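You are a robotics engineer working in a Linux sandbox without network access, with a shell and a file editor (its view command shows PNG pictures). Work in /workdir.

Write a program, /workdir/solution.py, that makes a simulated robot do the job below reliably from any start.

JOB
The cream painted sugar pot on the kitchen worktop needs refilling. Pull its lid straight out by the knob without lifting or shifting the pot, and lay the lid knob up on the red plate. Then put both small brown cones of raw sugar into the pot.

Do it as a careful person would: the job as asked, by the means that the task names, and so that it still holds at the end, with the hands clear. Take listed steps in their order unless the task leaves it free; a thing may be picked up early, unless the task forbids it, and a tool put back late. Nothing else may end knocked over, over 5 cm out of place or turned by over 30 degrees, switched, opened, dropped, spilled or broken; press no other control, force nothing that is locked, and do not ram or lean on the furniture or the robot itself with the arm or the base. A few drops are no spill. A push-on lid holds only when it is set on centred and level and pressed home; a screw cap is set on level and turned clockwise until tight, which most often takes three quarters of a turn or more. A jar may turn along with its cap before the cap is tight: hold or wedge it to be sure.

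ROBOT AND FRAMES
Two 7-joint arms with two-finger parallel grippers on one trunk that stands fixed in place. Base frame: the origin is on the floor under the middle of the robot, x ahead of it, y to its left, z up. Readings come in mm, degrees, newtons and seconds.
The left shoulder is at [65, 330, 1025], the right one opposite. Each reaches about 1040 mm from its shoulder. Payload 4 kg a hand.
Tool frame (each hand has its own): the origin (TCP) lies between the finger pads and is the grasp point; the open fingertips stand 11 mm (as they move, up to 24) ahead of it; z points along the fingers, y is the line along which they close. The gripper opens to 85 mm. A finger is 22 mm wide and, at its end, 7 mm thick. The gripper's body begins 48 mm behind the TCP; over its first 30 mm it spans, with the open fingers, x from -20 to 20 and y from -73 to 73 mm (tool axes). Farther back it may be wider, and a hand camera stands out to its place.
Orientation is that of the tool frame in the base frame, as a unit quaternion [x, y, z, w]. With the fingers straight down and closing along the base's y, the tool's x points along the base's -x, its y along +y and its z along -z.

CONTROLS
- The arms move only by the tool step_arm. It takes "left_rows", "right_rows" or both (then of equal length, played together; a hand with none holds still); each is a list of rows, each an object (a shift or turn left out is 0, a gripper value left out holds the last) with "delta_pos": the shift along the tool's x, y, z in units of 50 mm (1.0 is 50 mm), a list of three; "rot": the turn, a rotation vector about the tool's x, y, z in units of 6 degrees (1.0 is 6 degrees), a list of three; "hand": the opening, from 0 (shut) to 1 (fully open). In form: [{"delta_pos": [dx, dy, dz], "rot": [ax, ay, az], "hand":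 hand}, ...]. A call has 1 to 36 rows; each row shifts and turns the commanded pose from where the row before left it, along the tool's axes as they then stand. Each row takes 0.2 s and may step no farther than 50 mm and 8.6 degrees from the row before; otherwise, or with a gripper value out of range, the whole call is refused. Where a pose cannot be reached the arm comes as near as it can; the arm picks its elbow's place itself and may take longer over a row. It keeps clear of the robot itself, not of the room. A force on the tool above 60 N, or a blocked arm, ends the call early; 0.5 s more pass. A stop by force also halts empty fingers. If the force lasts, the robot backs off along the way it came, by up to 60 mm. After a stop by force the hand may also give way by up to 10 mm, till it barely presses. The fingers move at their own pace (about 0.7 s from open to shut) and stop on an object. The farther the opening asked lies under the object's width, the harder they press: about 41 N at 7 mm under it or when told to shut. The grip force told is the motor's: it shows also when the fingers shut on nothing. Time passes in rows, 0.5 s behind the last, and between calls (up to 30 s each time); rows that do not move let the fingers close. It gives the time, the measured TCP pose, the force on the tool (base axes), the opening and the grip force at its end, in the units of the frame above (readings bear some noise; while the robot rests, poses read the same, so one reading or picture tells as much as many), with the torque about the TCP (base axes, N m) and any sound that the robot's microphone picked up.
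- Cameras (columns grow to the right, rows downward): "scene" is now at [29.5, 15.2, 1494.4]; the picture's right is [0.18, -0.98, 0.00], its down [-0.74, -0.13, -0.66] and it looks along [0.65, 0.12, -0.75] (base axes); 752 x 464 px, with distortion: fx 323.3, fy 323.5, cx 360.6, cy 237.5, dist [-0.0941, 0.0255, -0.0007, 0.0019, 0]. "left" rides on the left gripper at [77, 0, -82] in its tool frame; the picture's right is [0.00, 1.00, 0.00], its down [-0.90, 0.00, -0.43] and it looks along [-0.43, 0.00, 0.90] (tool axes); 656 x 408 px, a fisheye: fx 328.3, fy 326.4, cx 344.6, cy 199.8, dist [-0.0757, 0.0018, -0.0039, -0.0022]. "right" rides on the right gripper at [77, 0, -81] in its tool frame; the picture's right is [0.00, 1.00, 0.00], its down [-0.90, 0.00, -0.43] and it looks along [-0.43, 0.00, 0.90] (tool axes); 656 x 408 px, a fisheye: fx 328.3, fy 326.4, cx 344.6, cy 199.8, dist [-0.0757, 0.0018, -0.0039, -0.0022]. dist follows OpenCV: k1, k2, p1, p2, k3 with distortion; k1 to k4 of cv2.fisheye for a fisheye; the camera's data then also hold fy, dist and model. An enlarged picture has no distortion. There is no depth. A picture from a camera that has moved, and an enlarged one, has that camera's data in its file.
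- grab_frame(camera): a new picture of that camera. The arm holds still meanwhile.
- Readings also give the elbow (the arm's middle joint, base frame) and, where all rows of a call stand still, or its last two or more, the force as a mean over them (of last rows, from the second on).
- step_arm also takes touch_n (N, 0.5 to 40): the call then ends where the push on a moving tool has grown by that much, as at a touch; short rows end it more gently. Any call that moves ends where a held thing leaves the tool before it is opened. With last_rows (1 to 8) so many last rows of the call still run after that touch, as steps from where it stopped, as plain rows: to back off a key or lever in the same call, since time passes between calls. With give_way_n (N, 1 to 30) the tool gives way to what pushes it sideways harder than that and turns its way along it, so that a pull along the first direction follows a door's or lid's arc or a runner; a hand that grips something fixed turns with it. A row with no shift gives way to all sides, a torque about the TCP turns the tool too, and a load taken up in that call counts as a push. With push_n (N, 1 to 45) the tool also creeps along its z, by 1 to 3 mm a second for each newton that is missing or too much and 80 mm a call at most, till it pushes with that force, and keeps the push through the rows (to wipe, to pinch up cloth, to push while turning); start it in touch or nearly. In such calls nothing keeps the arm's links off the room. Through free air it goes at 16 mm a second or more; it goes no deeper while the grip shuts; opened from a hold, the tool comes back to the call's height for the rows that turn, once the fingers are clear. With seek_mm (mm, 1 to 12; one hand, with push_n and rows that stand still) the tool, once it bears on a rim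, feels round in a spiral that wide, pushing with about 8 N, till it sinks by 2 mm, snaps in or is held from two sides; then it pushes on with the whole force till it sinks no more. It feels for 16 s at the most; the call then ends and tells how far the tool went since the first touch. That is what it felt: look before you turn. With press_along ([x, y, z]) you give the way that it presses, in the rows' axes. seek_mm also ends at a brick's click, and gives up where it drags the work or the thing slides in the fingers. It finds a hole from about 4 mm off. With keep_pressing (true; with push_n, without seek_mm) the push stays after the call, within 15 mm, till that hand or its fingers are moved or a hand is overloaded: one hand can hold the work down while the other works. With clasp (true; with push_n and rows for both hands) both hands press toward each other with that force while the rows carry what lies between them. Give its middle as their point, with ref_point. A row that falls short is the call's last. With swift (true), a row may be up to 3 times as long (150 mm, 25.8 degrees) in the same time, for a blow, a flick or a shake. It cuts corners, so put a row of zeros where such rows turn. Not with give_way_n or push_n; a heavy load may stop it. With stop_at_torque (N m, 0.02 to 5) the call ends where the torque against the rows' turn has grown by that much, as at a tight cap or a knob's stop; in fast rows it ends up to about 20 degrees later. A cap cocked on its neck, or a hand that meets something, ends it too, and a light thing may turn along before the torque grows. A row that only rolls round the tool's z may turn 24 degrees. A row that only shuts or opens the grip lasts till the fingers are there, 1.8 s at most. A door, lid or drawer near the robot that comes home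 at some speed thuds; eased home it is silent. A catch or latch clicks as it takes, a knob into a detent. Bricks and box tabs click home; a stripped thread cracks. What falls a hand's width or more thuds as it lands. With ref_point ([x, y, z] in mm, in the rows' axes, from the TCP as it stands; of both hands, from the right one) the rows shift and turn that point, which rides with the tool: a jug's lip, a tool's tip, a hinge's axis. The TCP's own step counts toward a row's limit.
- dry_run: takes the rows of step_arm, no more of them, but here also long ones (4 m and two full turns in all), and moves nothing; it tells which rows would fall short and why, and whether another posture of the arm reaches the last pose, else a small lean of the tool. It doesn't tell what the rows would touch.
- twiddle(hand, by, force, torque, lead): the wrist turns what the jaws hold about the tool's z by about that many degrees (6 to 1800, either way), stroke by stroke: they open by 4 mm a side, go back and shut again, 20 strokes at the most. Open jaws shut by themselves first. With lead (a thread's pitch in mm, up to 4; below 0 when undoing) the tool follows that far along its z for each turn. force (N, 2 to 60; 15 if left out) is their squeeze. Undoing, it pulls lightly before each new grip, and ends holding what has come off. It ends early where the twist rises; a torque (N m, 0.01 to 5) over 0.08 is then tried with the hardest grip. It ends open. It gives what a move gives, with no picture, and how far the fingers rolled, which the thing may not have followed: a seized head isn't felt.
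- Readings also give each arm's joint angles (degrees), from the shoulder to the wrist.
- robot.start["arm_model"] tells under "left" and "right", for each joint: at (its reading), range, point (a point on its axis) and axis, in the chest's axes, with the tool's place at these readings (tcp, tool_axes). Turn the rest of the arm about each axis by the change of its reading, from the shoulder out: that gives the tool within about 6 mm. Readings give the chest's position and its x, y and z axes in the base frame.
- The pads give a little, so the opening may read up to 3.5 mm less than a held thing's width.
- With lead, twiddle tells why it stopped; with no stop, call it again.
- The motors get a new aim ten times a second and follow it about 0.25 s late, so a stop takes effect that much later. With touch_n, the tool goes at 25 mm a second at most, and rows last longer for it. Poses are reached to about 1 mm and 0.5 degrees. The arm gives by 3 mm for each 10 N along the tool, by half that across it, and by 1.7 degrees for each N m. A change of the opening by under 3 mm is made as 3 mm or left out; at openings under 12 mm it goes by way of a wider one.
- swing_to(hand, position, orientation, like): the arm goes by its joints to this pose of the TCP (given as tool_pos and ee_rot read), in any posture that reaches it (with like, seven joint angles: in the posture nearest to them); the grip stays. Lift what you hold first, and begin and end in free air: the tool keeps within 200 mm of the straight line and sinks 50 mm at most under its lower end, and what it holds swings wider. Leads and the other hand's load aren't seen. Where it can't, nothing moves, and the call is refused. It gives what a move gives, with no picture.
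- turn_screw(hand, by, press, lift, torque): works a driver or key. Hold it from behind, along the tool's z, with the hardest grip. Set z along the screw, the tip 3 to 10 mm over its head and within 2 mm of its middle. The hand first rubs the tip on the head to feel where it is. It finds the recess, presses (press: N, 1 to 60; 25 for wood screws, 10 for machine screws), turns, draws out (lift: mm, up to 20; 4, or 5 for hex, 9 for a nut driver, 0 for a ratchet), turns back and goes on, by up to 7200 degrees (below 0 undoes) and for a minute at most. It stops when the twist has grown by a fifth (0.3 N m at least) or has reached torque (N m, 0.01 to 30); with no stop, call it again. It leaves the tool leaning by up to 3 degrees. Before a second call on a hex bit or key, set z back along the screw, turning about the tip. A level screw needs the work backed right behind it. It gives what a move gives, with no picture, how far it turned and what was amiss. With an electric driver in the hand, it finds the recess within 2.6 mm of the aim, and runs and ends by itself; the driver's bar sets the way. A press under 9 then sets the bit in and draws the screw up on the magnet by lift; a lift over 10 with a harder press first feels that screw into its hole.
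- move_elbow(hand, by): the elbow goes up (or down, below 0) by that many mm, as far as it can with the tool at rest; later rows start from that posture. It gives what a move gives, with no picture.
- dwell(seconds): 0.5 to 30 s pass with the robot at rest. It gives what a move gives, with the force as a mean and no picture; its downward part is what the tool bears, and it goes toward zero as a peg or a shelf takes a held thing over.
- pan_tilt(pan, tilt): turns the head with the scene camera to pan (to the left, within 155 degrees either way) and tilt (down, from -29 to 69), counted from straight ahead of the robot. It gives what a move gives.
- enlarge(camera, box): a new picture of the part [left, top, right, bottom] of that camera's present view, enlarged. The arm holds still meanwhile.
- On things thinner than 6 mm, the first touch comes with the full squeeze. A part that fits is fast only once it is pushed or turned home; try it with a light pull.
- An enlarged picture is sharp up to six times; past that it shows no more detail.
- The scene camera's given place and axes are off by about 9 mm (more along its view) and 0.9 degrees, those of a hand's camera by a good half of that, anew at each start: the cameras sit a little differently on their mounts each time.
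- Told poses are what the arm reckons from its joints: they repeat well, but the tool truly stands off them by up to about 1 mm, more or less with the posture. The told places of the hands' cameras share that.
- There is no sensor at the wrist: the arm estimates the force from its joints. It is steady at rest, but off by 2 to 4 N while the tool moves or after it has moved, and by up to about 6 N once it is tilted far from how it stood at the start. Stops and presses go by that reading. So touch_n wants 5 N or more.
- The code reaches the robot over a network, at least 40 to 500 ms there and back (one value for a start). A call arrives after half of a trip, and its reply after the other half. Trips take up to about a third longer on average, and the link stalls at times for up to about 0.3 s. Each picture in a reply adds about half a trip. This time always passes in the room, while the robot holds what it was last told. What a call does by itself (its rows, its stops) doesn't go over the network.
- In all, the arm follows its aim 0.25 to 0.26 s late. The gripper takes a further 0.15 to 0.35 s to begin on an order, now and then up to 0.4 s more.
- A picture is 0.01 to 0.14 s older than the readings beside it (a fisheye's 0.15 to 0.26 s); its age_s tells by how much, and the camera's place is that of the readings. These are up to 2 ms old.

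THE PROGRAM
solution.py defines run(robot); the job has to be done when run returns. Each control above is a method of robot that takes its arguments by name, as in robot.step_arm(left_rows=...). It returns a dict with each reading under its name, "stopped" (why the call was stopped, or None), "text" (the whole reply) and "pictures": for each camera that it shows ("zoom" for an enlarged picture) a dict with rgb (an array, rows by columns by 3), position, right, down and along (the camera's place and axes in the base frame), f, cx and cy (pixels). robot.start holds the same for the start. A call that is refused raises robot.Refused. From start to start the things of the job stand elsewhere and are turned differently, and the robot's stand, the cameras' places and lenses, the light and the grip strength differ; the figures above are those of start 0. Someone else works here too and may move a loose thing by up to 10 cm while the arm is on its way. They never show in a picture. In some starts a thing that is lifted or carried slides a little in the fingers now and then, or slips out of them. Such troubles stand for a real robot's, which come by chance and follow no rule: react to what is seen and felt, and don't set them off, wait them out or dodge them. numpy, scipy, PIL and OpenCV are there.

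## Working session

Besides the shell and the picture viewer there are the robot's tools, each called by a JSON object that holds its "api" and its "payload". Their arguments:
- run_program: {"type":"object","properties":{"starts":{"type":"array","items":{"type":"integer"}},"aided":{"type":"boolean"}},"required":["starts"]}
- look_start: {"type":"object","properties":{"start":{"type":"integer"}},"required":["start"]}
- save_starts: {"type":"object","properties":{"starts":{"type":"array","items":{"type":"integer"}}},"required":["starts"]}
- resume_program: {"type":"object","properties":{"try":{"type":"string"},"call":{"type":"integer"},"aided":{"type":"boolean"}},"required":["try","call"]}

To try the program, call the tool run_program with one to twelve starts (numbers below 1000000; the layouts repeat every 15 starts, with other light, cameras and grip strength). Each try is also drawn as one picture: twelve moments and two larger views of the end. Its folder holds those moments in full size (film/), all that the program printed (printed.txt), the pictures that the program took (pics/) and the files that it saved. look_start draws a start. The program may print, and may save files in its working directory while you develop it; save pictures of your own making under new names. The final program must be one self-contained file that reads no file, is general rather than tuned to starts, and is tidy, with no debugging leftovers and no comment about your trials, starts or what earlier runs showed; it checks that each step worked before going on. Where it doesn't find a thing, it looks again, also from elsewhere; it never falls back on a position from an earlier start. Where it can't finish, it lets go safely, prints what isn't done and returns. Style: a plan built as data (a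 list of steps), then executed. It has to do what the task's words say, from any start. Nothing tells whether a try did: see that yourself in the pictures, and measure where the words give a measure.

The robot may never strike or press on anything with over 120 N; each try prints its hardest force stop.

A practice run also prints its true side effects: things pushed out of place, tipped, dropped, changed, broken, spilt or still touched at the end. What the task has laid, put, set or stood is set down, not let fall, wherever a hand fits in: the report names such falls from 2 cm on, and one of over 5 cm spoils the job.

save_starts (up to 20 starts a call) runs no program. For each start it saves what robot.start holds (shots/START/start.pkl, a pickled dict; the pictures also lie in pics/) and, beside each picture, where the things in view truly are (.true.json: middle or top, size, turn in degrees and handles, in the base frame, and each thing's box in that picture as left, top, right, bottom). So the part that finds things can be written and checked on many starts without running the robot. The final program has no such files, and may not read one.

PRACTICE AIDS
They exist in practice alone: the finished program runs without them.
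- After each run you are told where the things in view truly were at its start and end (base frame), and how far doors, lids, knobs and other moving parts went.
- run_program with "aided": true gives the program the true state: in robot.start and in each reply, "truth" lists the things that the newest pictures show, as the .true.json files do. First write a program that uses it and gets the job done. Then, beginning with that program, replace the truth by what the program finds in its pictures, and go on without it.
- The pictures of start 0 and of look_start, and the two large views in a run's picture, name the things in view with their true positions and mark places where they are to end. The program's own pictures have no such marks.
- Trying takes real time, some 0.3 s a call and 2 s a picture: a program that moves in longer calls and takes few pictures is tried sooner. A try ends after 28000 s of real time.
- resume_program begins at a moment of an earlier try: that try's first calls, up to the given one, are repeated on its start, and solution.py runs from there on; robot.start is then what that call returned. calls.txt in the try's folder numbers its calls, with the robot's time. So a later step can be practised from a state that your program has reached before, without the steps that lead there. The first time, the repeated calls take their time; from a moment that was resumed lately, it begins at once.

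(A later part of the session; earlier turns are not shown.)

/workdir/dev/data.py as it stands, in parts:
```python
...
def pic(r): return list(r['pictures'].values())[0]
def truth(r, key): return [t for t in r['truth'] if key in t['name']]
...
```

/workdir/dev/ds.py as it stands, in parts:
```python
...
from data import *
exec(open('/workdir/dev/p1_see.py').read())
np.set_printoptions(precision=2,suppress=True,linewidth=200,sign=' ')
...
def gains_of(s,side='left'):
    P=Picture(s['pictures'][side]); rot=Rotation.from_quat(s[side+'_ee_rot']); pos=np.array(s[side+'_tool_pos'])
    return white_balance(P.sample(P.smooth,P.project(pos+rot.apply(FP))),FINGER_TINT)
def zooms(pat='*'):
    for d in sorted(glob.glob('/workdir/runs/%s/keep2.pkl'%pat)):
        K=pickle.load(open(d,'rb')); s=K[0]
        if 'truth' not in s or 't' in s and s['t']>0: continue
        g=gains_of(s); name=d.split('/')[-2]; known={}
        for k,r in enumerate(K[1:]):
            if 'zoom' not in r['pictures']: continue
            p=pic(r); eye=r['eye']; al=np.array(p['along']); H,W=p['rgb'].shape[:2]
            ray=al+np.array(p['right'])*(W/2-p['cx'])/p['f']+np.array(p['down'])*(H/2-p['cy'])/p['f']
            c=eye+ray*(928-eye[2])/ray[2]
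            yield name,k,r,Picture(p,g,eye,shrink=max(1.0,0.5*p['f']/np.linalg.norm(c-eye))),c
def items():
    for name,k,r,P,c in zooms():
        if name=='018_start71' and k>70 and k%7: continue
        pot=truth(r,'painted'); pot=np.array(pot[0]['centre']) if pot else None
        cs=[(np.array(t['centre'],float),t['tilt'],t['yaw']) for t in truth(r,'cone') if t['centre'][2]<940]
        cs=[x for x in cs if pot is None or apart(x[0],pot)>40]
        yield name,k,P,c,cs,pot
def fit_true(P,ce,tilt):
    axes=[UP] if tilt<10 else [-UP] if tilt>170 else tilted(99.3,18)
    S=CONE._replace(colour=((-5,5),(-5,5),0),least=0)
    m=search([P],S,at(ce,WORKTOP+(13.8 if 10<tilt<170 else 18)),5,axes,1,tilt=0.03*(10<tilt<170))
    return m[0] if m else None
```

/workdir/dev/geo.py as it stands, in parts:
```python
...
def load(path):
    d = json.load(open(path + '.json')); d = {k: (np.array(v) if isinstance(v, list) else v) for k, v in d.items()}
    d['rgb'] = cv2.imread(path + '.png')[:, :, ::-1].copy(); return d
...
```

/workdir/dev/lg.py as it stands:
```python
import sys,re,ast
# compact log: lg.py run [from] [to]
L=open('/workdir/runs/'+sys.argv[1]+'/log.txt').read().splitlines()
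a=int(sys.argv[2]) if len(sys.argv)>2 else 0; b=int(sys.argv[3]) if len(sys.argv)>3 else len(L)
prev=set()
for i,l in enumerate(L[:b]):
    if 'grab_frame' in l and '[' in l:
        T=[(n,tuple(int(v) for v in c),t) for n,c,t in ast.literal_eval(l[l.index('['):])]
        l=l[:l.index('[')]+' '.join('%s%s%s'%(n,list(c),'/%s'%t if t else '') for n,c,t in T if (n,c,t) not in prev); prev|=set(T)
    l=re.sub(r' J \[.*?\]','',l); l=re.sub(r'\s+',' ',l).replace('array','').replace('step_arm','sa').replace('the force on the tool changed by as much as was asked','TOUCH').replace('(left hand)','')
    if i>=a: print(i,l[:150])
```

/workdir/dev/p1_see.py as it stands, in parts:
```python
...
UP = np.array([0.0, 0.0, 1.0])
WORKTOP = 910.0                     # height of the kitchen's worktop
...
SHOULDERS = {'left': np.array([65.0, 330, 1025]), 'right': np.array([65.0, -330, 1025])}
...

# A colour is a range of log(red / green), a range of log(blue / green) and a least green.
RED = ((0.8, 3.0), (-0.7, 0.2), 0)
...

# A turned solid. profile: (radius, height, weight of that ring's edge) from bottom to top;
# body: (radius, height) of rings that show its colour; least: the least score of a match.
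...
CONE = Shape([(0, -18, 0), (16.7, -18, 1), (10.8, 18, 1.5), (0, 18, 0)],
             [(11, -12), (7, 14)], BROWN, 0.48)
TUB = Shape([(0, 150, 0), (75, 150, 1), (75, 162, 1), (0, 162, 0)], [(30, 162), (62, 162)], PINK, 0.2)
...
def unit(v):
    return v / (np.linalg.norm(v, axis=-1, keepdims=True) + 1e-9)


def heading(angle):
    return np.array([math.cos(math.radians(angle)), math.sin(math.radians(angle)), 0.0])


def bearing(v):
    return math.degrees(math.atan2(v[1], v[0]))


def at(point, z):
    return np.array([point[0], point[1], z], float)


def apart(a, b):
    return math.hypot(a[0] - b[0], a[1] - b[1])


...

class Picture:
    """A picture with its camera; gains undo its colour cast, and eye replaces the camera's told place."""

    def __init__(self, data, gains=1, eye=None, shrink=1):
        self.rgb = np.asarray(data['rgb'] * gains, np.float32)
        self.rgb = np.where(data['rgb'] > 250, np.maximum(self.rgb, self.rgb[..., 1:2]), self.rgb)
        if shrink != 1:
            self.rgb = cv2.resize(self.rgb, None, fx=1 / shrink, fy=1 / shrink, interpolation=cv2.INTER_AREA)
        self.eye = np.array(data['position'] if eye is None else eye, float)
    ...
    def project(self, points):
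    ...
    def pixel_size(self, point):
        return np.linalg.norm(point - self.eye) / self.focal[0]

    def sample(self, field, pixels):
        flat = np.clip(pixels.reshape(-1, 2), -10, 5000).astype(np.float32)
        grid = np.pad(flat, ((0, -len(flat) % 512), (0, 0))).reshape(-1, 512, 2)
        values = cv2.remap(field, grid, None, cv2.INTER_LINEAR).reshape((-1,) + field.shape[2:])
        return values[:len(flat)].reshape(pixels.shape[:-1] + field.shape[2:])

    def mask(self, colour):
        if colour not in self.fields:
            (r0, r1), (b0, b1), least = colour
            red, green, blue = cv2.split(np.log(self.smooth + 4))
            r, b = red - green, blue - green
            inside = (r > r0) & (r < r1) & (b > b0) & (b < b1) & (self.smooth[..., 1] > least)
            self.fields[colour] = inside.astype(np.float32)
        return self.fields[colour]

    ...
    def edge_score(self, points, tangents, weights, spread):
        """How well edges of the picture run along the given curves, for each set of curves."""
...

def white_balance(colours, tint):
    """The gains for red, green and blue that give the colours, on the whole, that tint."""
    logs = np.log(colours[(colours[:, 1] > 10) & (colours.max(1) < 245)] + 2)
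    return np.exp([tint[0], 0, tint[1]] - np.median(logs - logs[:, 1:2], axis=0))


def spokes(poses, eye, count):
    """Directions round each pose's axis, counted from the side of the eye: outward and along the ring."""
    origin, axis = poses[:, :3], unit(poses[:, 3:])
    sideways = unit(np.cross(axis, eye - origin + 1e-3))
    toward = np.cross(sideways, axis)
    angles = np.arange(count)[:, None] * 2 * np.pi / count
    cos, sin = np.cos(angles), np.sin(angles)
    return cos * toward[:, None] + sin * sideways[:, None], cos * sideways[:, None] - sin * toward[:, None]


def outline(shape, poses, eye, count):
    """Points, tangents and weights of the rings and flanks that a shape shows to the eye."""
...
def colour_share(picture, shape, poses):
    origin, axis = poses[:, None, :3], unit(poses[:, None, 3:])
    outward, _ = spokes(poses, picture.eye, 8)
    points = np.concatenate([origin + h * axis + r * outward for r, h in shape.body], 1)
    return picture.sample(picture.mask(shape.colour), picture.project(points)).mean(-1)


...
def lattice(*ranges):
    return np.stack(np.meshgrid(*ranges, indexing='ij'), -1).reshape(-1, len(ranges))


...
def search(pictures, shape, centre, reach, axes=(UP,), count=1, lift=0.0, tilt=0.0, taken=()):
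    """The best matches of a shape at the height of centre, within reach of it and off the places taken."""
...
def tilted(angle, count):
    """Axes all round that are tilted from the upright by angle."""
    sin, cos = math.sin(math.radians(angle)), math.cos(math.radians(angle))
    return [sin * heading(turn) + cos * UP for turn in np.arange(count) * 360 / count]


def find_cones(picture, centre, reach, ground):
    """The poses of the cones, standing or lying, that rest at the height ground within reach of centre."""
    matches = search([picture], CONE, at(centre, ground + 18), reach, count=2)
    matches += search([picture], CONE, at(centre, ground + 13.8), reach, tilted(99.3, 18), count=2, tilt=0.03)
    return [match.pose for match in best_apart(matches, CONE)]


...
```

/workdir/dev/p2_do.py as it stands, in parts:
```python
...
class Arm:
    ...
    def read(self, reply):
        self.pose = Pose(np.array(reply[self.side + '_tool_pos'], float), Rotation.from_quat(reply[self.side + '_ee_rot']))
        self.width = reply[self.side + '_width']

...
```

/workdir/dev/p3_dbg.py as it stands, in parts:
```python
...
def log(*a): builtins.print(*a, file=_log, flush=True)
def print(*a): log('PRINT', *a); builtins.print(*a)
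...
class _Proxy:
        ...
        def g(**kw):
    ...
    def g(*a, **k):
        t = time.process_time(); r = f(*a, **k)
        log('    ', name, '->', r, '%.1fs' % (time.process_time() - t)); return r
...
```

```bash
cd /workdir/dev; python3 lg.py 018_start61 0 440 | grep -v -E 'scores|find_cones -> \[\]|enlarge' | awk '$1<32 || ($1>296 && $1<322) || $1>385' | cut -c1-190
```

```text
0 == find_work
1  find -> [217.3 796.8 910. ] 1.6s
2  find -> [343.5 607.2 910. ] 0.3s
3  sa 0 t 5.2 pos [295.0, 456.1, 1193.5] F [0.0, 0.0, 0.2] w 85.1 g 0.1 
4  swing_to 0 t 14.7 pos [130.9, 583.9, 1193.7] F [1.4, -1.3, -2.2] w 85.1 g 0.2 
5 == survey
6  sa 2 t 15.9 pos [131.5, 584.6, 1193.6] F [1.1, -1.4, -1.9] w 85.1 g 0.2 
7  grab_frame 0 lid[220, 779, 1022] plate[341, 586, 918] sugar[185, 642, 928] pot[220, 779, 956] sugar[53, 584, 928]
8  sa 6 t 18.2 pos [252.4, 513.1, 1193.4] F [1.3, -1.7, -0.6] w 85.1 g 0.1 
9  grab_frame 1 
10  camera_mount -> [ 74. -0.4 -72.2] 1.0s
11  find -> [221.4 776. 910. ] 1.1s
12  find -> [343.2 587.4 910. ] 0.4s
13  find -> [-19.1 836.7 910. ] 0.5s
14  find -> [123.2 918.8 910. ] 0.6s
15 == see_lid
16  choose [ 0. 36. 0.]
17  sa 9 t 24.9 pos [200.7, 714.6, 1080.8] F [2.7, -2.7, -0.9] w 46.4 g 0.1 
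18  grab_frame 2 
20  find_lid -> [ 221. 780.5 1000.2 -0. 0. 1. ] 0.7s
21 == right_lid
22 == take_lid
23  choose [ 0. 35. 0.]
24  sa 3 t 27.5 pos [213.1, 758.6, 1075.9] F [2.2, -1.8, -2.0] w 46.4 g 0.0 
25  grab_frame 3 
27  find_lid -> [ 220.9 780. 1000.2 -0. -0. 1. ] 0.1s
28  sa 8 t 30.3 pos [217.6, 772.5, 1053.1] F [1.7, -2.3, -1.0] w 46.4 g 0.0 
29  sa 1 t 32.4 pos [218.0, 772.5, 1053.4] F [1.6, -1.9, 0.2] w 22.0 g 41.5 
30  sa 6 t 34.4 pos [217.2, 772.3, 1079.2] F [3.2, -1.8, -2.4] w 22.0 g 41.9 
31 == lay_lid
297  sa 9 t 213.4 pos [220.8, 779.4, 996.0] F [1.9, -2.0, -0.7] w 26.4 g 41.7 
298  sa 1 t 215.0 pos [220.8, 779.4, 996.0] F [1.9, -2.1, -0.3] w 30.8 g 0.1 
299 == check_pot
300  sa 6 t 216.9 pos [213.8, 759.4, 1040.9] F [2.1, -2.6, -1.2] w 30.8 g 0.1 
301  choose [ 0. 30. 0.]
302  sa 3 t 218.4 pos [204.4, 731.8, 1061.6] F [1.9, -2.1, -1.9] w 46.0 g 0.1 
303  grab_frame 59 
304  find -> [220.2 778.9 910. ] 0.1s
306  sugar_area -> 261 0.0s
307 == look_for_cones
308 == take_cone
309  choose [-20. 30. 0.]
310  sa 12 t 222.6 pos [-11.1, 942.2, 1063.6] F [1.4, -0.4, 3.8] w 46.4 g 1.1 
311  grab_frame 61 
316 PRINT cycle: the cone is not where it was
317 == let_go
318 == look_for_cones
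319  sa 22 t 230.1 pos [136.2, 577.6, 1194.9] F [0.1, -1.7, -1.1] w 85.1 g 0.0 
320  grab_frame 63 
387  sa 4 t 263.3 pos [181.3, 520.8, 1210.1] F [1.4, -1.2, -1.7] w 85.1 g 0.1 
388  grab_frame 81 
413  find_cones -> [([-42.8, 970.9, 923.8, 0.8, 0.5, -0.1])] 0.8s
414 == take_cone
415  choose [-70. 30. 0.]
416  sa 26 t 277.7 pos [55.5, 710.6, 1148.8] F [0.7, -1.0, -2.2] w 46.0 g 0.0 stopped in row 10 : the arm was blocked (hand on something outside); the com
417 PRINT cycle: stopped in row 10 : the arm was blocked (hand on something outside); the commanded pose is now the measured one
418 == let_go
419 == look_for_cones
420 == take_cone
421  choose [-70. 30. 0.]
422  sa 18 t 279.8 pos [52.4, 702.2, 1143.9] F [-0.8, -0.7, -0.3] w 46.0 g 0.0 stopped in row 2 : the arm was blocked (hand on something outside); the com
423 PRINT cycle: stopped in row 2 : the arm was blocked (hand on something outside); the commanded pose is now the measured one
424 == let_go
425 == look_for_cones
426 == take_cone
427  choose [-70. 30. 0.]
428  sa 18 t 282.0 pos [42.0, 704.2, 1136.1] F [1.3, -0.6, -0.5] w 46.0 g 0.0 stopped in row 2 : the arm was blocked (hand on something outside); the comm
429 PRINT cycle: stopped in row 2 : the arm was blocked (hand on something outside); the commanded pose is now the measured one
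430 == let_go
431 == look_for_cones
432 == take_cone
433  choose [-70. 30. 0.]
434  sa 18 t 284.2 pos [30.6, 711.5, 1124.4] F [1.3, -1.3, -1.1] w 46.0 g 0.0 stopped in row 3 : the arm was blocked (hand on something outside); the comm
435 PRINT cycle: stopped in row 3 : the arm was blocked (hand on something outside); the commanded pose is now the measured one
436 == let_go
437 == withdraw
438  sa 10 t 287.0 pos [195.8, 542.3, 1195.0] F [0.8, -1.2, -0.5] w 85.1 g 0.0 
439 PRINT Not done: cycle; cycle; put the second cone into the pot; see that the lid still lies on the plate; take the hand clear; end
```

```bash
cd /workdir/dev; python3 - <<'E'
s=open('p1_see.py').read()
a=s.index('# A colour is a range'); b=s.index('# A turned solid')
s=s[:a]+'''# A tint is the pair log(red / green), log(blue / green). These hold for a camera with no colour cast.
FINGER_TINT, WORKTOP_TINT, ROOM_TINT = (-0.09, -0.26), (0.26, -0.66), (-0.07, -0.21)

# Ranges of the tint's two parts (of the first with slant times the second added), and a least green.
Colour = namedtuple('Colour', 'red blue least slant', defaults=[0])
RED = Colour((0.8, 3.0), (-0.7, 0.2), 0)
CREAM = Colour((-0.2, 0.14), (-0.6, -0.05), 45)
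PALE = Colour((-0.2, 0.14), (-0.6, 0.05), 45)
BROWN = Colour((0.085, 0.2), (-1.0, -0.35), 12, 0.33)
PINK = Colour((0.35, 0.85), (-0.17, 0.17), 40)
TEAL = Colour((-0.9, -0.14), (-0.35, 0.1), 40)

'''+s[b:]
s=s.replace('''            (r0, r1), (b0, b1), least = colour
            red, green, blue = cv2.split(np.log(self.smooth + 4))
            r, b = red - green, blue - green
''','''            (r0, r1), (b0, b1), least, slant = colour
            r, b = tint(self.smooth)
            r = r + slant * b
''')
a=s.index('def white_balance'); b=s.index('def spokes')
s=s[:a]+'''def white_balance(colours, true_tint):
    """The gains for red, green and blue that give the colours, on the whole, their true tint."""
    red, blue = true_tint - np.median(tint(colours[(colours[..., 1] > 10) & (colours.max(-1) < 245)]), axis=1)
    return np.exp([red, 0, blue])


'''+s[b:]
s=s.replace('''class Picture:''','''def tint(rgb):
    return np.log((rgb[..., 0] + 4) / (rgb[..., 1] + 4)), np.log((rgb[..., 2] + 4) / (rgb[..., 1] + 4))


class Picture:''')
s=s.replace('''    def mask(self, colour):''','''    def colours(self, points):
        return self.sample(self.smooth, self.project(points))

    def mask(self, colour):''')
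s=s.replace('''             [(11, -12), (7, 14)], BROWN, 0.48)''','''             [(12, -12), (4, 0), (8, 13)], BROWN, 0.3)''')
s=s.replace('''    matches = search([picture], CONE, at(centre, ground + 18), reach, count=2)''','''    matches = search([picture], CONE, at(centre, ground + 18), reach, count=2)
    matches += search([picture], CONE, at(centre, ground + 18), reach, [-UP], count=2)''')
open('p1_see.py','w').write(s)
s=open('ds.py').read()
s=s.replace("g=gains_of(s); name","g=fine(K); name")
s=s.replace("def zooms(","""def fine(K):
    s=K[0]; g=gains_of(s); r=[k for k in K[1:] if 'left' in k['pictures']][0]
    pot=np.array(truth(r,'painted')[0]['centre']); P=Picture(pic(r),g); az=bearing(pot-SHOULDERS['left'])
    line=np.arange(-80,81,8)
    return g*white_balance(P.colours(at(pot-150*heading(az),WORKTOP)+lattice(line,line,[0])),WORKTOP_TINT)
def zooms(""")
s=s.replace("colour=((-5,5),(-5,5),0)","colour=Colour((-5,5),(-5,5),0)")
open('ds.py','w').write(s)
E
cat > w10.py <<'E'
from ds import *
import ds,time
from multiprocessing import Pool
def work(part):
    res=[]
    for n,(name,k,P,c,cs,pot) in enumerate(items()):
        if n%2!=part: continue
        H,W=P.rgb.shape[:2]
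        half=0.5*min(H,W)*P.pixel_size(c)
        if half<62 and pot is not None and apart(c,pot)<120 and not cs: continue
        reach=14 if half<62 else 142
        if reach==14 and cs: c=min(cs,key=lambda x:apart(x[0],c))[0]
        S=CONE._replace(least=0.12); t=time.process_time()
        ms=search([P],S,at(c,WORKTOP+18),reach,count=2)+search([P],S,at(c,WORKTOP+18),reach,[-UP],count=2)+search([P],S,at(c,WORKTOP+13.8),reach,tilted(99.3,18),count=2,tilt=.03)
        res.append((name,k,c,reach,cs,pot,[(m.pose,m.score) for m in ms],time.process_time()-t,[P.project(x[0])/[W,H] for x in cs]))
    return res
if __name__=='__main__':
    cv2.setNumThreads(1)
    R=sum(Pool(2).map(work,[0,1]),[]); pickle.dump(R,open('/tmp/r10.pkl','wb'))
E
cat > w11.py <<'E'
from ds import *
R=pickle.load(open('/tmp/r10.pkl','rb')); R.sort(key=lambda r:r[:2])
kind=lambda p:0 if p[5]>.7 else 180 if p[5]<-.7 else 99
T=[];F=[]
for name,k,c,reach,cs,pot,ms,dt,px in R:
    ms=sorted(ms,key=lambda m:-m[1])
    for (ce,tilt,yaw),p in zip(cs,px):
        if apart(ce,c)>reach-3 or not(.05<p[0]<.95 and .05<p[1]<.95): continue
        near=[m for m in ms if apart(m[0],ce)<30]
        right=[m for m in near if kind(m[0])==tilt and apart(m[0],ce)<7]; wrong=[m for m in near if kind(m[0])!=tilt]
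        a=right[0][1] if right else 0; b=wrong[0][1] if wrong else 0
        T.append((a,b,tilt))
        if a<.4 or b>a-.04: print('T',name,k,reach,tilt,'%.2f wrong %.2f'%(a,b),wrong and kind(wrong[0][0]),p)
    for m in ms:
        if all(apart(m[0],x[0])>30 for x in cs) and (pot is None or apart(m[0],pot)>45):
            F.append(m[1])
            if m[1]>.24: print('F',name,k,reach,m[0],'%.2f'%m[1],pot)
T=np.array(T)
for t in(0,99,180): print(t,(T[:,2]==t).sum(),np.percentile(T[T[:,2]==t,0],[0,5,25,50,100]))
print(len(R),np.sort(F)[-10:],np.mean([r[7] for r in R if r[3]>20]))
E
time python3 w10.py; python3 w11.py
```

```text
F 008_start0 9 142 [724.74 329.7  923.8   -0.36   0.91  -0.23] 0.29 [ 744.  433.  956.]
T 009_start1 7 142 0 0.37 wrong 0.21 180 [ 0.52  0.46]
F 009_start1 7 142 [240.9  526.92 923.8   -0.82  -0.56  -0.11] 0.26 [ 220.  779.  956.]
T 009_start1 9 142 0 0.14 wrong 0.00 [] [ 0.33  0.84]
T 009_start1 11 14 0 0.17 wrong 0.13 180 [ 0.51  0.52]
F 009_start12 20 142 [636.88 268.55 923.8   -0.16  -0.99   0.03] 0.27 [ 775.  393.  956.]
F 009_start13 12 142 [501.97 383.35 923.8   -0.13   0.97  -0.18] 0.25 [ 801.  480.  956.]
F 009_start13 23 142 [476.   523.35 923.8    0.69  -0.68  -0.23] 0.25 [ 801.  480.  956.]
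F 009_start14 13 142 [601.7  166.91 923.8    0.71   0.7   -0.12] 0.26 [ 732.  351.  956.]
F 009_start14 18 142 [552.44 462.77 923.8   -0.24  -0.94  -0.24] 0.26 [ 732.  351.  956.]
F 009_start15 9 142 [736.34 333.96 923.8   -0.26   0.94  -0.21] 0.25 [ 744.  433.  956.]
T 009_start6 9 142 0 0.33 wrong 0.21 180 [ 0.45  0.91]
F 009_start8 11 142 [549.98 538.68 923.8   -0.82  -0.41  -0.4 ] 0.26 [ 749.  367.  956.]
F 010_start0 9 142 [716.48 326.08 923.8   -0.43   0.87  -0.25] 0.30 [ 744.  433.  956.]
F 011_start17 21 142 [441.22 487.   923.8    0.68  -0.69  -0.23] 0.25 [ 733.  351.  956.]
F 011_start19 16 142 [478.59 271.28 923.8   -0.78   0.62  -0.1 ] 0.25 [ 768.  386.  956.]
T 011_start20 15 142 0 0.00 wrong 0.00 [] [ 0.43  0.8 ]
F 011_start24 11 142 [594.49 379.57 923.8   -0.13  -0.98  -0.14] 0.24 [ 781.  452.  956.]
F 011_start26 13 142 [645.79 519.42 923.8   -1.    -0.03  -0.08] 0.24 [ 753.  445.  956.]
F 018_start60 22 142 [698.9  313.63 923.8   -0.56   0.78  -0.28] 0.26 [ 744.  433.  956.]
F 018_start60 30 142 [730.95 332.28 923.8   -0.33   0.92  -0.23] 0.27 [ 744.  433.  956.]
F 018_start60 34 142 [654.3  222.21 923.8   -0.99  -0.05  -0.11] 0.26 [ 744.  433.  956.]
F 018_start60 34 142 [726.9  329.97 923.8   -0.34   0.92  -0.22] 0.25 [ 744.  433.  956.]
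T 018_start60 44 142 180 0.33 wrong 0.30 99 [ 0.59  0.76]
F 018_start61 7 142 [242.84 527.02 923.8   -0.84  -0.54  -0.11] 0.30 [ 220.  779.  956.]
F 018_start61 7 142 [235.01 633.92 923.8   -0.88   0.41  -0.22] 0.28 [ 220.  779.  956.]
F 018_start61 9 142 [235.1  634.   923.8   -0.88   0.41  -0.22] 0.28 [ 220.  779.  956.]
T 018_start61 14 14 0 0.23 wrong 0.13 180 [ 0.49  0.52]
T 018_start61 17 142 99 0.38 wrong 0.12 180 [ 0.52  0.68]
T 018_start61 19 14 99 0.25 wrong 0.12 180 [ 0.47  0.52]
T 018_start61 22 142 99 0.37 wrong 0.00 [] [ 0.43  0.53]
F 018_start61 24 142 [246.02 522.71 923.8   -0.83  -0.54  -0.12] 0.29 [ 220.  779.  956.]
F 018_start61 26 142 [235.58 632.35 923.8   -0.89   0.41  -0.22] 0.25 [ 220.  779.  956.]
F 018_start61 30 142 [242.11 527.32 923.8   -0.83  -0.54  -0.11] 0.29 [ 220.  779.  956.]
F 018_start61 37 142 [193.21 704.57 928.     0.     0.    -1.  ] 0.52 None
F 018_start61 39 142 [193.85 703.26 928.     0.     0.    -1.  ] 0.60 None
F 018_start61 39 142 [  56.12  582.87  928.      0.      0.      1.  ] 0.57 None
F 018_start61 39 142 [ 63.07 586.15 928.     0.     0.    -1.  ] 0.33 None
F 018_start61 39 142 [244.81 522.92 923.8   -0.82  -0.56  -0.11] 0.32 None
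F 018_start61 39 142 [225.53 582.72 923.8   -0.97  -0.04  -0.23] 0.27 None
F 018_start61 41 142 [193.87 703.25 928.     0.     0.    -1.  ] 0.58 None
F 018_start61 41 142 [235.29 632.85 923.8   -0.89   0.41  -0.22] 0.25 None
F 018_start61 45 142 [271.26 498.9  923.8    0.67  -0.38  -0.64] 0.28 None
F 018_start61 48 142 [  58.36  581.3   928.      0.      0.      1.  ] 0.55 None
F 018_start61 48 142 [195.22 701.62 928.     0.     0.    -1.  ] 0.52 None
F 018_start61 48 142 [ 54.72 582.13 923.8   -0.89   0.17  -0.43] 0.45 None
F 018_start61 48 142 [189.76 710.53 923.8    0.98   0.03  -0.18] 0.25 None
F 018_start61 50 142 [195.25 701.36 928.     0.     0.    -1.  ] 0.51 None
F 018_start61 52 142 [-446.97  262.71  923.8    -0.96    0.05   -0.26] 0.25 None
F 018_start61 53 142 [  232.32  1051.63   923.8      0.99     0.14     0.01] 0.26 None
F 018_start61 55 142 [  53.78  584.4   928.      0.      0.      1.  ] 0.55 None
F 018_start61 55 142 [ 56.73 580.14 928.     0.     0.    -1.  ] 0.31 None
F 018_start61 55 142 [ 56.02 587.82 923.8    0.5   -0.85  -0.16] 0.24 None
F 018_start61 57 14 [  54.09  584.09  928.      0.      0.      1.  ] 0.61 None
F 018_start61 60 142 [ 222.18  771.2   928.      0.      0.      1.  ] 0.32 None
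F 018_start61 64 142 [193.91 702.81 928.     0.     0.    -1.  ] 0.55 None
F 018_start61 64 142 [245.19 522.3  923.8   -0.82  -0.56  -0.11] 0.29 None
F 018_start61 64 142 [226.06 582.57 923.8   -0.97  -0.03  -0.23] 0.27 None
F 018_start61 66 142 [194.05 702.56 928.     0.     0.    -1.  ] 0.58 None
F 018_start61 66 142 [235.5  632.73 923.8   -0.88   0.42  -0.22] 0.25 None
F 018_start61 72 142 [194.54 701.45 928.     0.     0.    -1.  ] 0.53 None
F 018_start61 72 142 [188.7  711.83 923.8    0.98   0.04  -0.17] 0.25 None
F 018_start61 74 142 [194.68 701.34 928.     0.     0.    -1.  ] 0.51 None
F 018_start61 76 142 [-445.97  260.28  923.8     0.39   -0.92    0.01] 0.47 None
F 018_start61 77 142 [ 225.64 1050.49  923.8    -0.33    0.89   -0.31] 0.25 None
F 018_start61 82 142 [192.4 702.9 928.    0.    0.   -1. ] 0.57 None
F 018_start61 82 142 [188.9  709.94 923.8    0.8   -0.56  -0.21] 0.28 None
F 018_start61 84 142 [192.37 702.75 928.     0.     0.    -1.  ] 0.54 None
F 018_start61 84 142 [188.95 709.85 923.8    0.81  -0.54  -0.21] 0.27 None
F 018_start63 7 142 [554.85 536.89 923.8   -0.99   0.09  -0.13] 0.25 [ 738.  420.  956.]
T 018_start63 14 142 99 0.00 wrong 0.13 0 [ 0.72  0.76]
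F 018_start63 16 142 [553.42 534.85 923.8   -0.99   0.05  -0.15] 0.27 [ 738.  420.  956.]
F 018_start63 18 142 [574.57 280.52 923.8   -0.79  -0.54  -0.3 ] 0.26 [ 738.  420.  956.]
F 018_start63 23 142 [606.11 265.66 923.8   -0.43   0.88  -0.22] 0.28 [ 738.  420.  956.]
F 018_start63 25 142 [552.24 535.97 923.8   -0.99   0.01  -0.16] 0.25 [ 738.  420.  956.]
F 018_start63 27 142 [567.12 459.92 923.8   -0.45  -0.87  -0.2 ] 0.28 [ 738.  420.  956.]
F 018_start63 29 142 [552.97 534.58 923.8   -0.99   0.09  -0.13] 0.28 [ 738.  420.  956.]
F 018_start63 31 142 [565.95 461.62 923.8   -0.43  -0.88  -0.21] 0.29 [ 738.  420.  956.]
F 018_start63 35 142 [565.78 459.58 923.8   -0.4   -0.89  -0.22] 0.28 [ 738.  420.  956.]
F 018_start63 37 142 [552.09 535.59 923.8   -0.99   0.08  -0.13] 0.26 [ 738.  420.  956.]
F 018_start63 39 142 [566.49 460.57 923.8   -0.42  -0.88  -0.21] 0.28 [ 738.  420.  956.]
T 018_start66 14 142 99 0.32 wrong 0.20 180 [ 0.42  0.8 ]
T 018_start66 19 142 99 0.36 wrong 0.00 [] [ 0.42  0.48]
T 018_start66 21 14 99 0.31 wrong 0.00 [] [ 0.52  0.54]
T 018_start66 25 14 99 0.32 wrong 0.00 [] [ 0.51  0.54]
T 018_start66 33 14 99 0.40 wrong 0.00 [] [ 0.5   0.54]
F 018_start71 14 142 [632.25 311.42 923.8   -0.58   0.79  -0.2 ] 0.27 [ 753.  445.  956.]
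T 018_start71 19 142 99 0.36 wrong 0.22 0 [ 0.6   0.86]
T 018_start71 24 142 99 0.00 wrong 0.30 180 [ 0.61  0.45]
T 018_start71 33 142 99 0.00 wrong 0.28 180 [ 0.61  0.45]
F 018_start71 47 142 [632.2  309.28 923.8   -0.47   0.85  -0.24] 0.27 [ 753.  445.  956.]
F 018_start71 67 142 [685.99 313.98 923.8   -0.72   0.5   -0.48] 0.33 [ 753.  445.  956.]
F 018_start71 140 142 [556.32 606.53 923.8    0.7   -0.71  -0.09] 0.25 [ 753.  445.  956.]
F 018_start71 175 142 [583.64 633.48 923.8    0.71  -0.7   -0.09] 0.26 [ 753.  445.  956.]
0 172 [ 0.    0.43  0.54  0.59  0.68]
99 43 [ 0.    0.02  0.39  0.5   0.71]
180 16 [ 0.33  0.51  0.61  0.64  0.7 ]
324 [ 0.54  0.55  0.55  0.55  0.57  0.57  0.58  0.58  0.6   0.61] 0.7608422918045978
real	1m49.874s
user	3m32.624s
sys	0m2.162s
```

```bash
cd /workdir/dev; cat > w12.py <<'E'
from ds import *
import ds,time
from multiprocessing import Pool
WIDE=Colour((0.17,0.55),(-1.0,-0.3),12)
def work(part):
    res=[]
    for n,(name,k,P,c,cs,pot) in enumerate(items()):
        if n%2!=part: continue
        if name=='018_start61' and k>=37:
            cs=[(np.array([193.,703,928]),180,0)]+([(np.array([54.,584,928]),0,0)] if k<58 else []); pot=np.array([220.,779,956])
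        H,W=P.rgb.shape[:2]
        half=0.5*min(H,W)*P.pixel_size(c)
        if half<62 and pot is not None and apart(c,pot)<120 and not [x for x in cs if apart(x[0],c)<30]: continue
        reach=14 if half<62 else 142
        if reach==14 and cs: c=min(cs,key=lambda x:apart(x[0],c))[0]
        S=CONE._replace(least=0.2,colour=WIDE)
        ms=search([P],S,at(c,WORKTOP+18),reach,count=3)+search([P],S,at(c,WORKTOP+18),reach,[-UP],count=3)+search([P],S,at(c,WORKTOP+13.8),reach,tilted(99.3,18),count=5,tilt=.03)
        sm=cv2.GaussianBlur(P.rgb,(0,0),1.2); r,b=tint(sm); D=r+.33*b
        lg=np.log(sm[...,1]+4)
        for m in ms:
            p=m.pose[None]
            e=P.edge_score(*outline(S,p,P.eye,48),.8)[0]; w=colour_share(P,S,p)[0]; nn=colour_share(P,CONE,p)[0]
            o,_=spokes(p,P.eye,8); pts=np.concatenate([m.pose[:3]+h*m.pose[3:]+rr*o[0] for rr,h in CONE.body]); px=P.project(pts)
            o2,_=spokes(np.r_[m.pose[:3],unit(P.eye-m.pose[:3]+.5)][None],P.eye,24); ring=P.project(m.pose[:3]+28*o2[0])
            din=P.sample(D,px); dout=P.sample(D,ring); rin=P.sample(r,px); rout=P.sample(r,ring)
            kind=0 if m.pose[5]>.7 else 180 if m.pose[5]<-.7 else 99
            lab=-1
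            for ce,tilt,_ in cs:
                if apart(ce,m.pose)<30: lab=1 if tilt==kind and apart(ce,m.pose)<7 else 0
            if lab<0 and pot is not None and apart(pot,m.pose)<45: continue
            res.append(dict(name=name,k=k,reach=reach,pose=m.pose,kind=kind,lab=lab,e=e,w=w,n=nn,din=din,dout=dout,rin=rin,rout=rout,gin=P.sample(lg,px),gout=P.sample(lg,ring),bin=P.sample(b,px),bout=P.sample(b,ring)))
    return res
if __name__=='__main__':
    cv2.setNumThreads(1)
    R=sum(Pool(2).map(work,[0,1]),[]); pickle.dump(R,open('/tmp/r12.pkl','wb'))
E
time python3 w12.py
cat > w13.py <<'E'
from ds import *
R=pickle.load(open('/tmp/r12.pkl','rb'))
T=[r for r in R if r['lab']==1]; F=[r for r in R if r['lab']<0]
print(len(T),len(F))
def ev(n,f):
    t=np.sort([f(r) for r in T]); g=np.sort([f(r) for r in F])[::-1]
    print('%-26s T'%n,t[[0,2,4,8,12,24]],'F',g[[0,2,4,8,16,50]])
ev('e*w',lambda r:r['e']*r['w'])
ev('e*n',lambda r:r['e']*r['n'])
ev('e*(w+n)/2',lambda r:r['e']*(r['w']+r['n'])/2)
for lo,hi in((.03,.11),(.04,.1),(.02,.13),(.05,.09)):
    soft=lambda d:np.clip((d-lo)/(hi-lo),0,1)*(d<.21)
    ev('e*soft%s'%((lo,hi),),lambda r:r['e']*soft(r['din']).mean())
    ev('  -out.5',lambda r:r['e']*(soft(r['din']).mean()-.5*soft(r['dout']).mean()))
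    ev('  -out.25',lambda r:r['e']*(soft(r['din']).mean()-.25*soft(r['dout']).mean()))
for r in sorted(T,key=lambda r:r['e']*r['n'])[:14]: print('T',r['name'],r['k'],r['kind'],'e%.2f w%.2f n%.2f'%(r['e'],r['w'],r['n']),np.percentile(r['din'],[10,50,90]),np.median(r['dout']).round(2),np.exp(np.percentile(r['gin'],[10,50,90])).astype(int))
for r in sorted(F,key=lambda r:-r['e']*(r['n']+r['w']))[:14]: print('F',r['name'],r['k'],r['kind'],r['pose'][:2].astype(int),'e%.2f w%.2f n%.2f'%(r['e'],r['w'],r['n']),np.percentile(r['din'],[10,50,90]),np.median(r['dout']).round(2),np.exp(np.percentile(r['gin'],[10,50,90])).astype(int))
E
python3 w13.py
```

```text
244 1174
e*w                        T [ 0.33  0.39  0.42  0.47  0.48  0.54] F [ 0.58  0.47  0.46  0.45  0.43  0.42]
e*n                        T [ 0.17  0.21  0.23  0.33  0.37  0.45] F [ 0.42  0.29  0.28  0.27  0.25  0.17]
e*(w+n)/2                  T [ 0.26  0.33  0.39  0.44  0.46  0.48] F [ 0.42  0.35  0.34  0.33  0.32  0.27]
e*soft(0.03, 0.11)         T [ 0.23  0.32  0.37  0.4   0.44  0.47] F [ 0.41  0.33  0.32  0.3   0.29  0.23]
  -out.5                   T [ 0.21  0.29  0.31  0.34  0.36  0.39] F [ 0.31  0.27  0.26  0.25  0.23  0.18]
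  -out.25                  T [ 0.22  0.3   0.34  0.36  0.41  0.44] F [ 0.36  0.29  0.29  0.27  0.25  0.2 ]
e*soft(0.04, 0.1)          T [ 0.24  0.33  0.37  0.42  0.44  0.48] F [ 0.43  0.34  0.33  0.3   0.29  0.24]
  -out.5                   T [ 0.22  0.3   0.31  0.35  0.37  0.39] F [ 0.32  0.28  0.27  0.26  0.22  0.18]
  -out.25                  T [ 0.23  0.32  0.35  0.38  0.41  0.45] F [ 0.37  0.31  0.3   0.28  0.25  0.21]
e*soft(0.02, 0.13)         T [ 0.21  0.3   0.33  0.36  0.39  0.43] F [ 0.36  0.3   0.29  0.28  0.26  0.21]
  -out.5                   T [ 0.18  0.26  0.28  0.3   0.34  0.36] F [ 0.26  0.24  0.23  0.22  0.21  0.16]
  -out.25                  T [ 0.2   0.28  0.3   0.34  0.37  0.4 ] F [ 0.31  0.27  0.26  0.24  0.23  0.18]
e*soft(0.05, 0.09)         T [ 0.25  0.34  0.38  0.42  0.45  0.49] F [ 0.43  0.34  0.33  0.31  0.29  0.24]
  -out.5                   T [ 0.23  0.3   0.33  0.36  0.38  0.4 ] F [ 0.32  0.29  0.28  0.26  0.23  0.19]
  -out.25                  T [ 0.24  0.34  0.35  0.4   0.42  0.45] F [ 0.38  0.31  0.31  0.28  0.25  0.22]
T 009_start1 11 0 e0.62 w1.00 n0.27 [ 0.07  0.08  0.1 ] 0.03 [ 47  66  69]
T 009_start1 9 0 e0.42 w0.83 n0.42 [-0.07  0.08  0.12] 0.04 [ 30  69  73]
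T 018_start61 12 0 e0.45 w0.88 n0.46 [-0.1   0.09  0.15] 0.01 [ 30  57  69]
T 018_start61 19 99 e0.61 w0.98 n0.36 [ 0.04  0.08  0.13] 0.03 [  36   81  120]
T 018_start61 14 0 e0.60 w1.00 n0.38 [ 0.07  0.08  0.1 ] 0.04 [ 37  58  60]
T 018_start66 25 99 e0.64 w1.00 n0.46 [ 0.04  0.08  0.11] 0.03 [  41   45  111]
T 009_start6 9 0 e0.65 w1.00 n0.47 [ 0.07  0.09  0.15] 0.06 [ 32  79  82]
T 018_start66 21 99 e0.64 w1.00 n0.47 [ 0.03  0.08  0.11] 0.03 [  45   49  120]
T 018_start60 44 180 e0.35 w0.92 n0.92 [ 0.1   0.12  0.15] 0.04 [ 50  52  54]
T 018_start66 19 99 e0.62 w1.00 n0.55 [ 0.05  0.09  0.12] 0.01 [  48   86  133]
T 018_start71 19 99 e0.40 w0.99 n0.89 [ 0.11  0.13  0.16] 0.04 [ 32  34  73]
T 009_start1 7 0 e0.61 w1.00 n0.60 [ 0.08  0.09  0.1 ] 0.02 [ 56  58  87]
T 018_start66 14 99 e0.55 w1.00 n0.67 [ 0.07  0.1   0.12] 0.02 [  48  111  127]
T 018_start61 17 99 e0.57 w1.00 n0.66 [ 0.06  0.09  0.12] 0.02 [  39   84  113]
F 018_start61 76 99 [-447  258] e0.47 w0.92 n0.89 [ 0.09  0.11  0.13] -0.01 [ 100  112  115]
F 018_start61 9 99 [ 235  633] e0.42 w1.00 n0.67 [ 0.05  0.11  0.14] 0.08 [ 58  66  85]
F 018_start61 39 99 [ 244  522] e0.38 w1.00 n0.82 [ 0.07  0.11  0.12] 0.08 [ 50  62  69]
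F 018_start61 7 99 [ 235  634] e0.41 w1.00 n0.64 [ 0.04  0.11  0.13] 0.08 [ 61  70  90]
F 018_start61 24 99 [ 247  519] e0.39 w1.00 n0.74 [ 0.06  0.1   0.12] 0.08 [ 50  60  66]
F 018_start61 7 99 [ 242  527] e0.39 w1.00 n0.71 [ 0.08  0.11  0.13] 0.09 [ 62  71  79]
F 018_start61 30 99 [ 244  524] e0.39 w1.00 n0.70 [ 0.07  0.12  0.14] 0.08 [ 57  70  77]
F 018_start63 35 99 [ 568  458] e0.41 w1.00 n0.60 [ 0.06  0.1   0.11] 0.03 [ 75  82  93]
F 009_start15 16 99 [ 450  394] e0.43 w1.00 n0.53 [ 0.04  0.08  0.12] 0.02 [ 104  124  143]
F 011_start24 11 99 [ 594  379] e0.42 w1.00 n0.58 [ 0.04  0.1   0.11] 0.03 [  95  101  122]
F 018_start61 64 99 [ 235  632] e0.40 w1.00 n0.67 [ 0.05  0.11  0.14] 0.08 [ 58  64  86]
F 018_start61 64 99 [ 226  582] e0.38 w1.00 n0.71 [ 0.05  0.11  0.14] 0.11 [ 63  73  82]
F 018_start71 175 99 [ 583  633] e0.39 w1.00 n0.67 [ 0.02  0.11  0.14] -0.03 [ 56  60  88]
F 018_start63 39 99 [ 565  461] e0.41 w1.00 n0.59 [ 0.05  0.09  0.12] 0.01 [  74   86  101]
real	3m48.918s
user	7m23.834s
sys	0m5.554s
```

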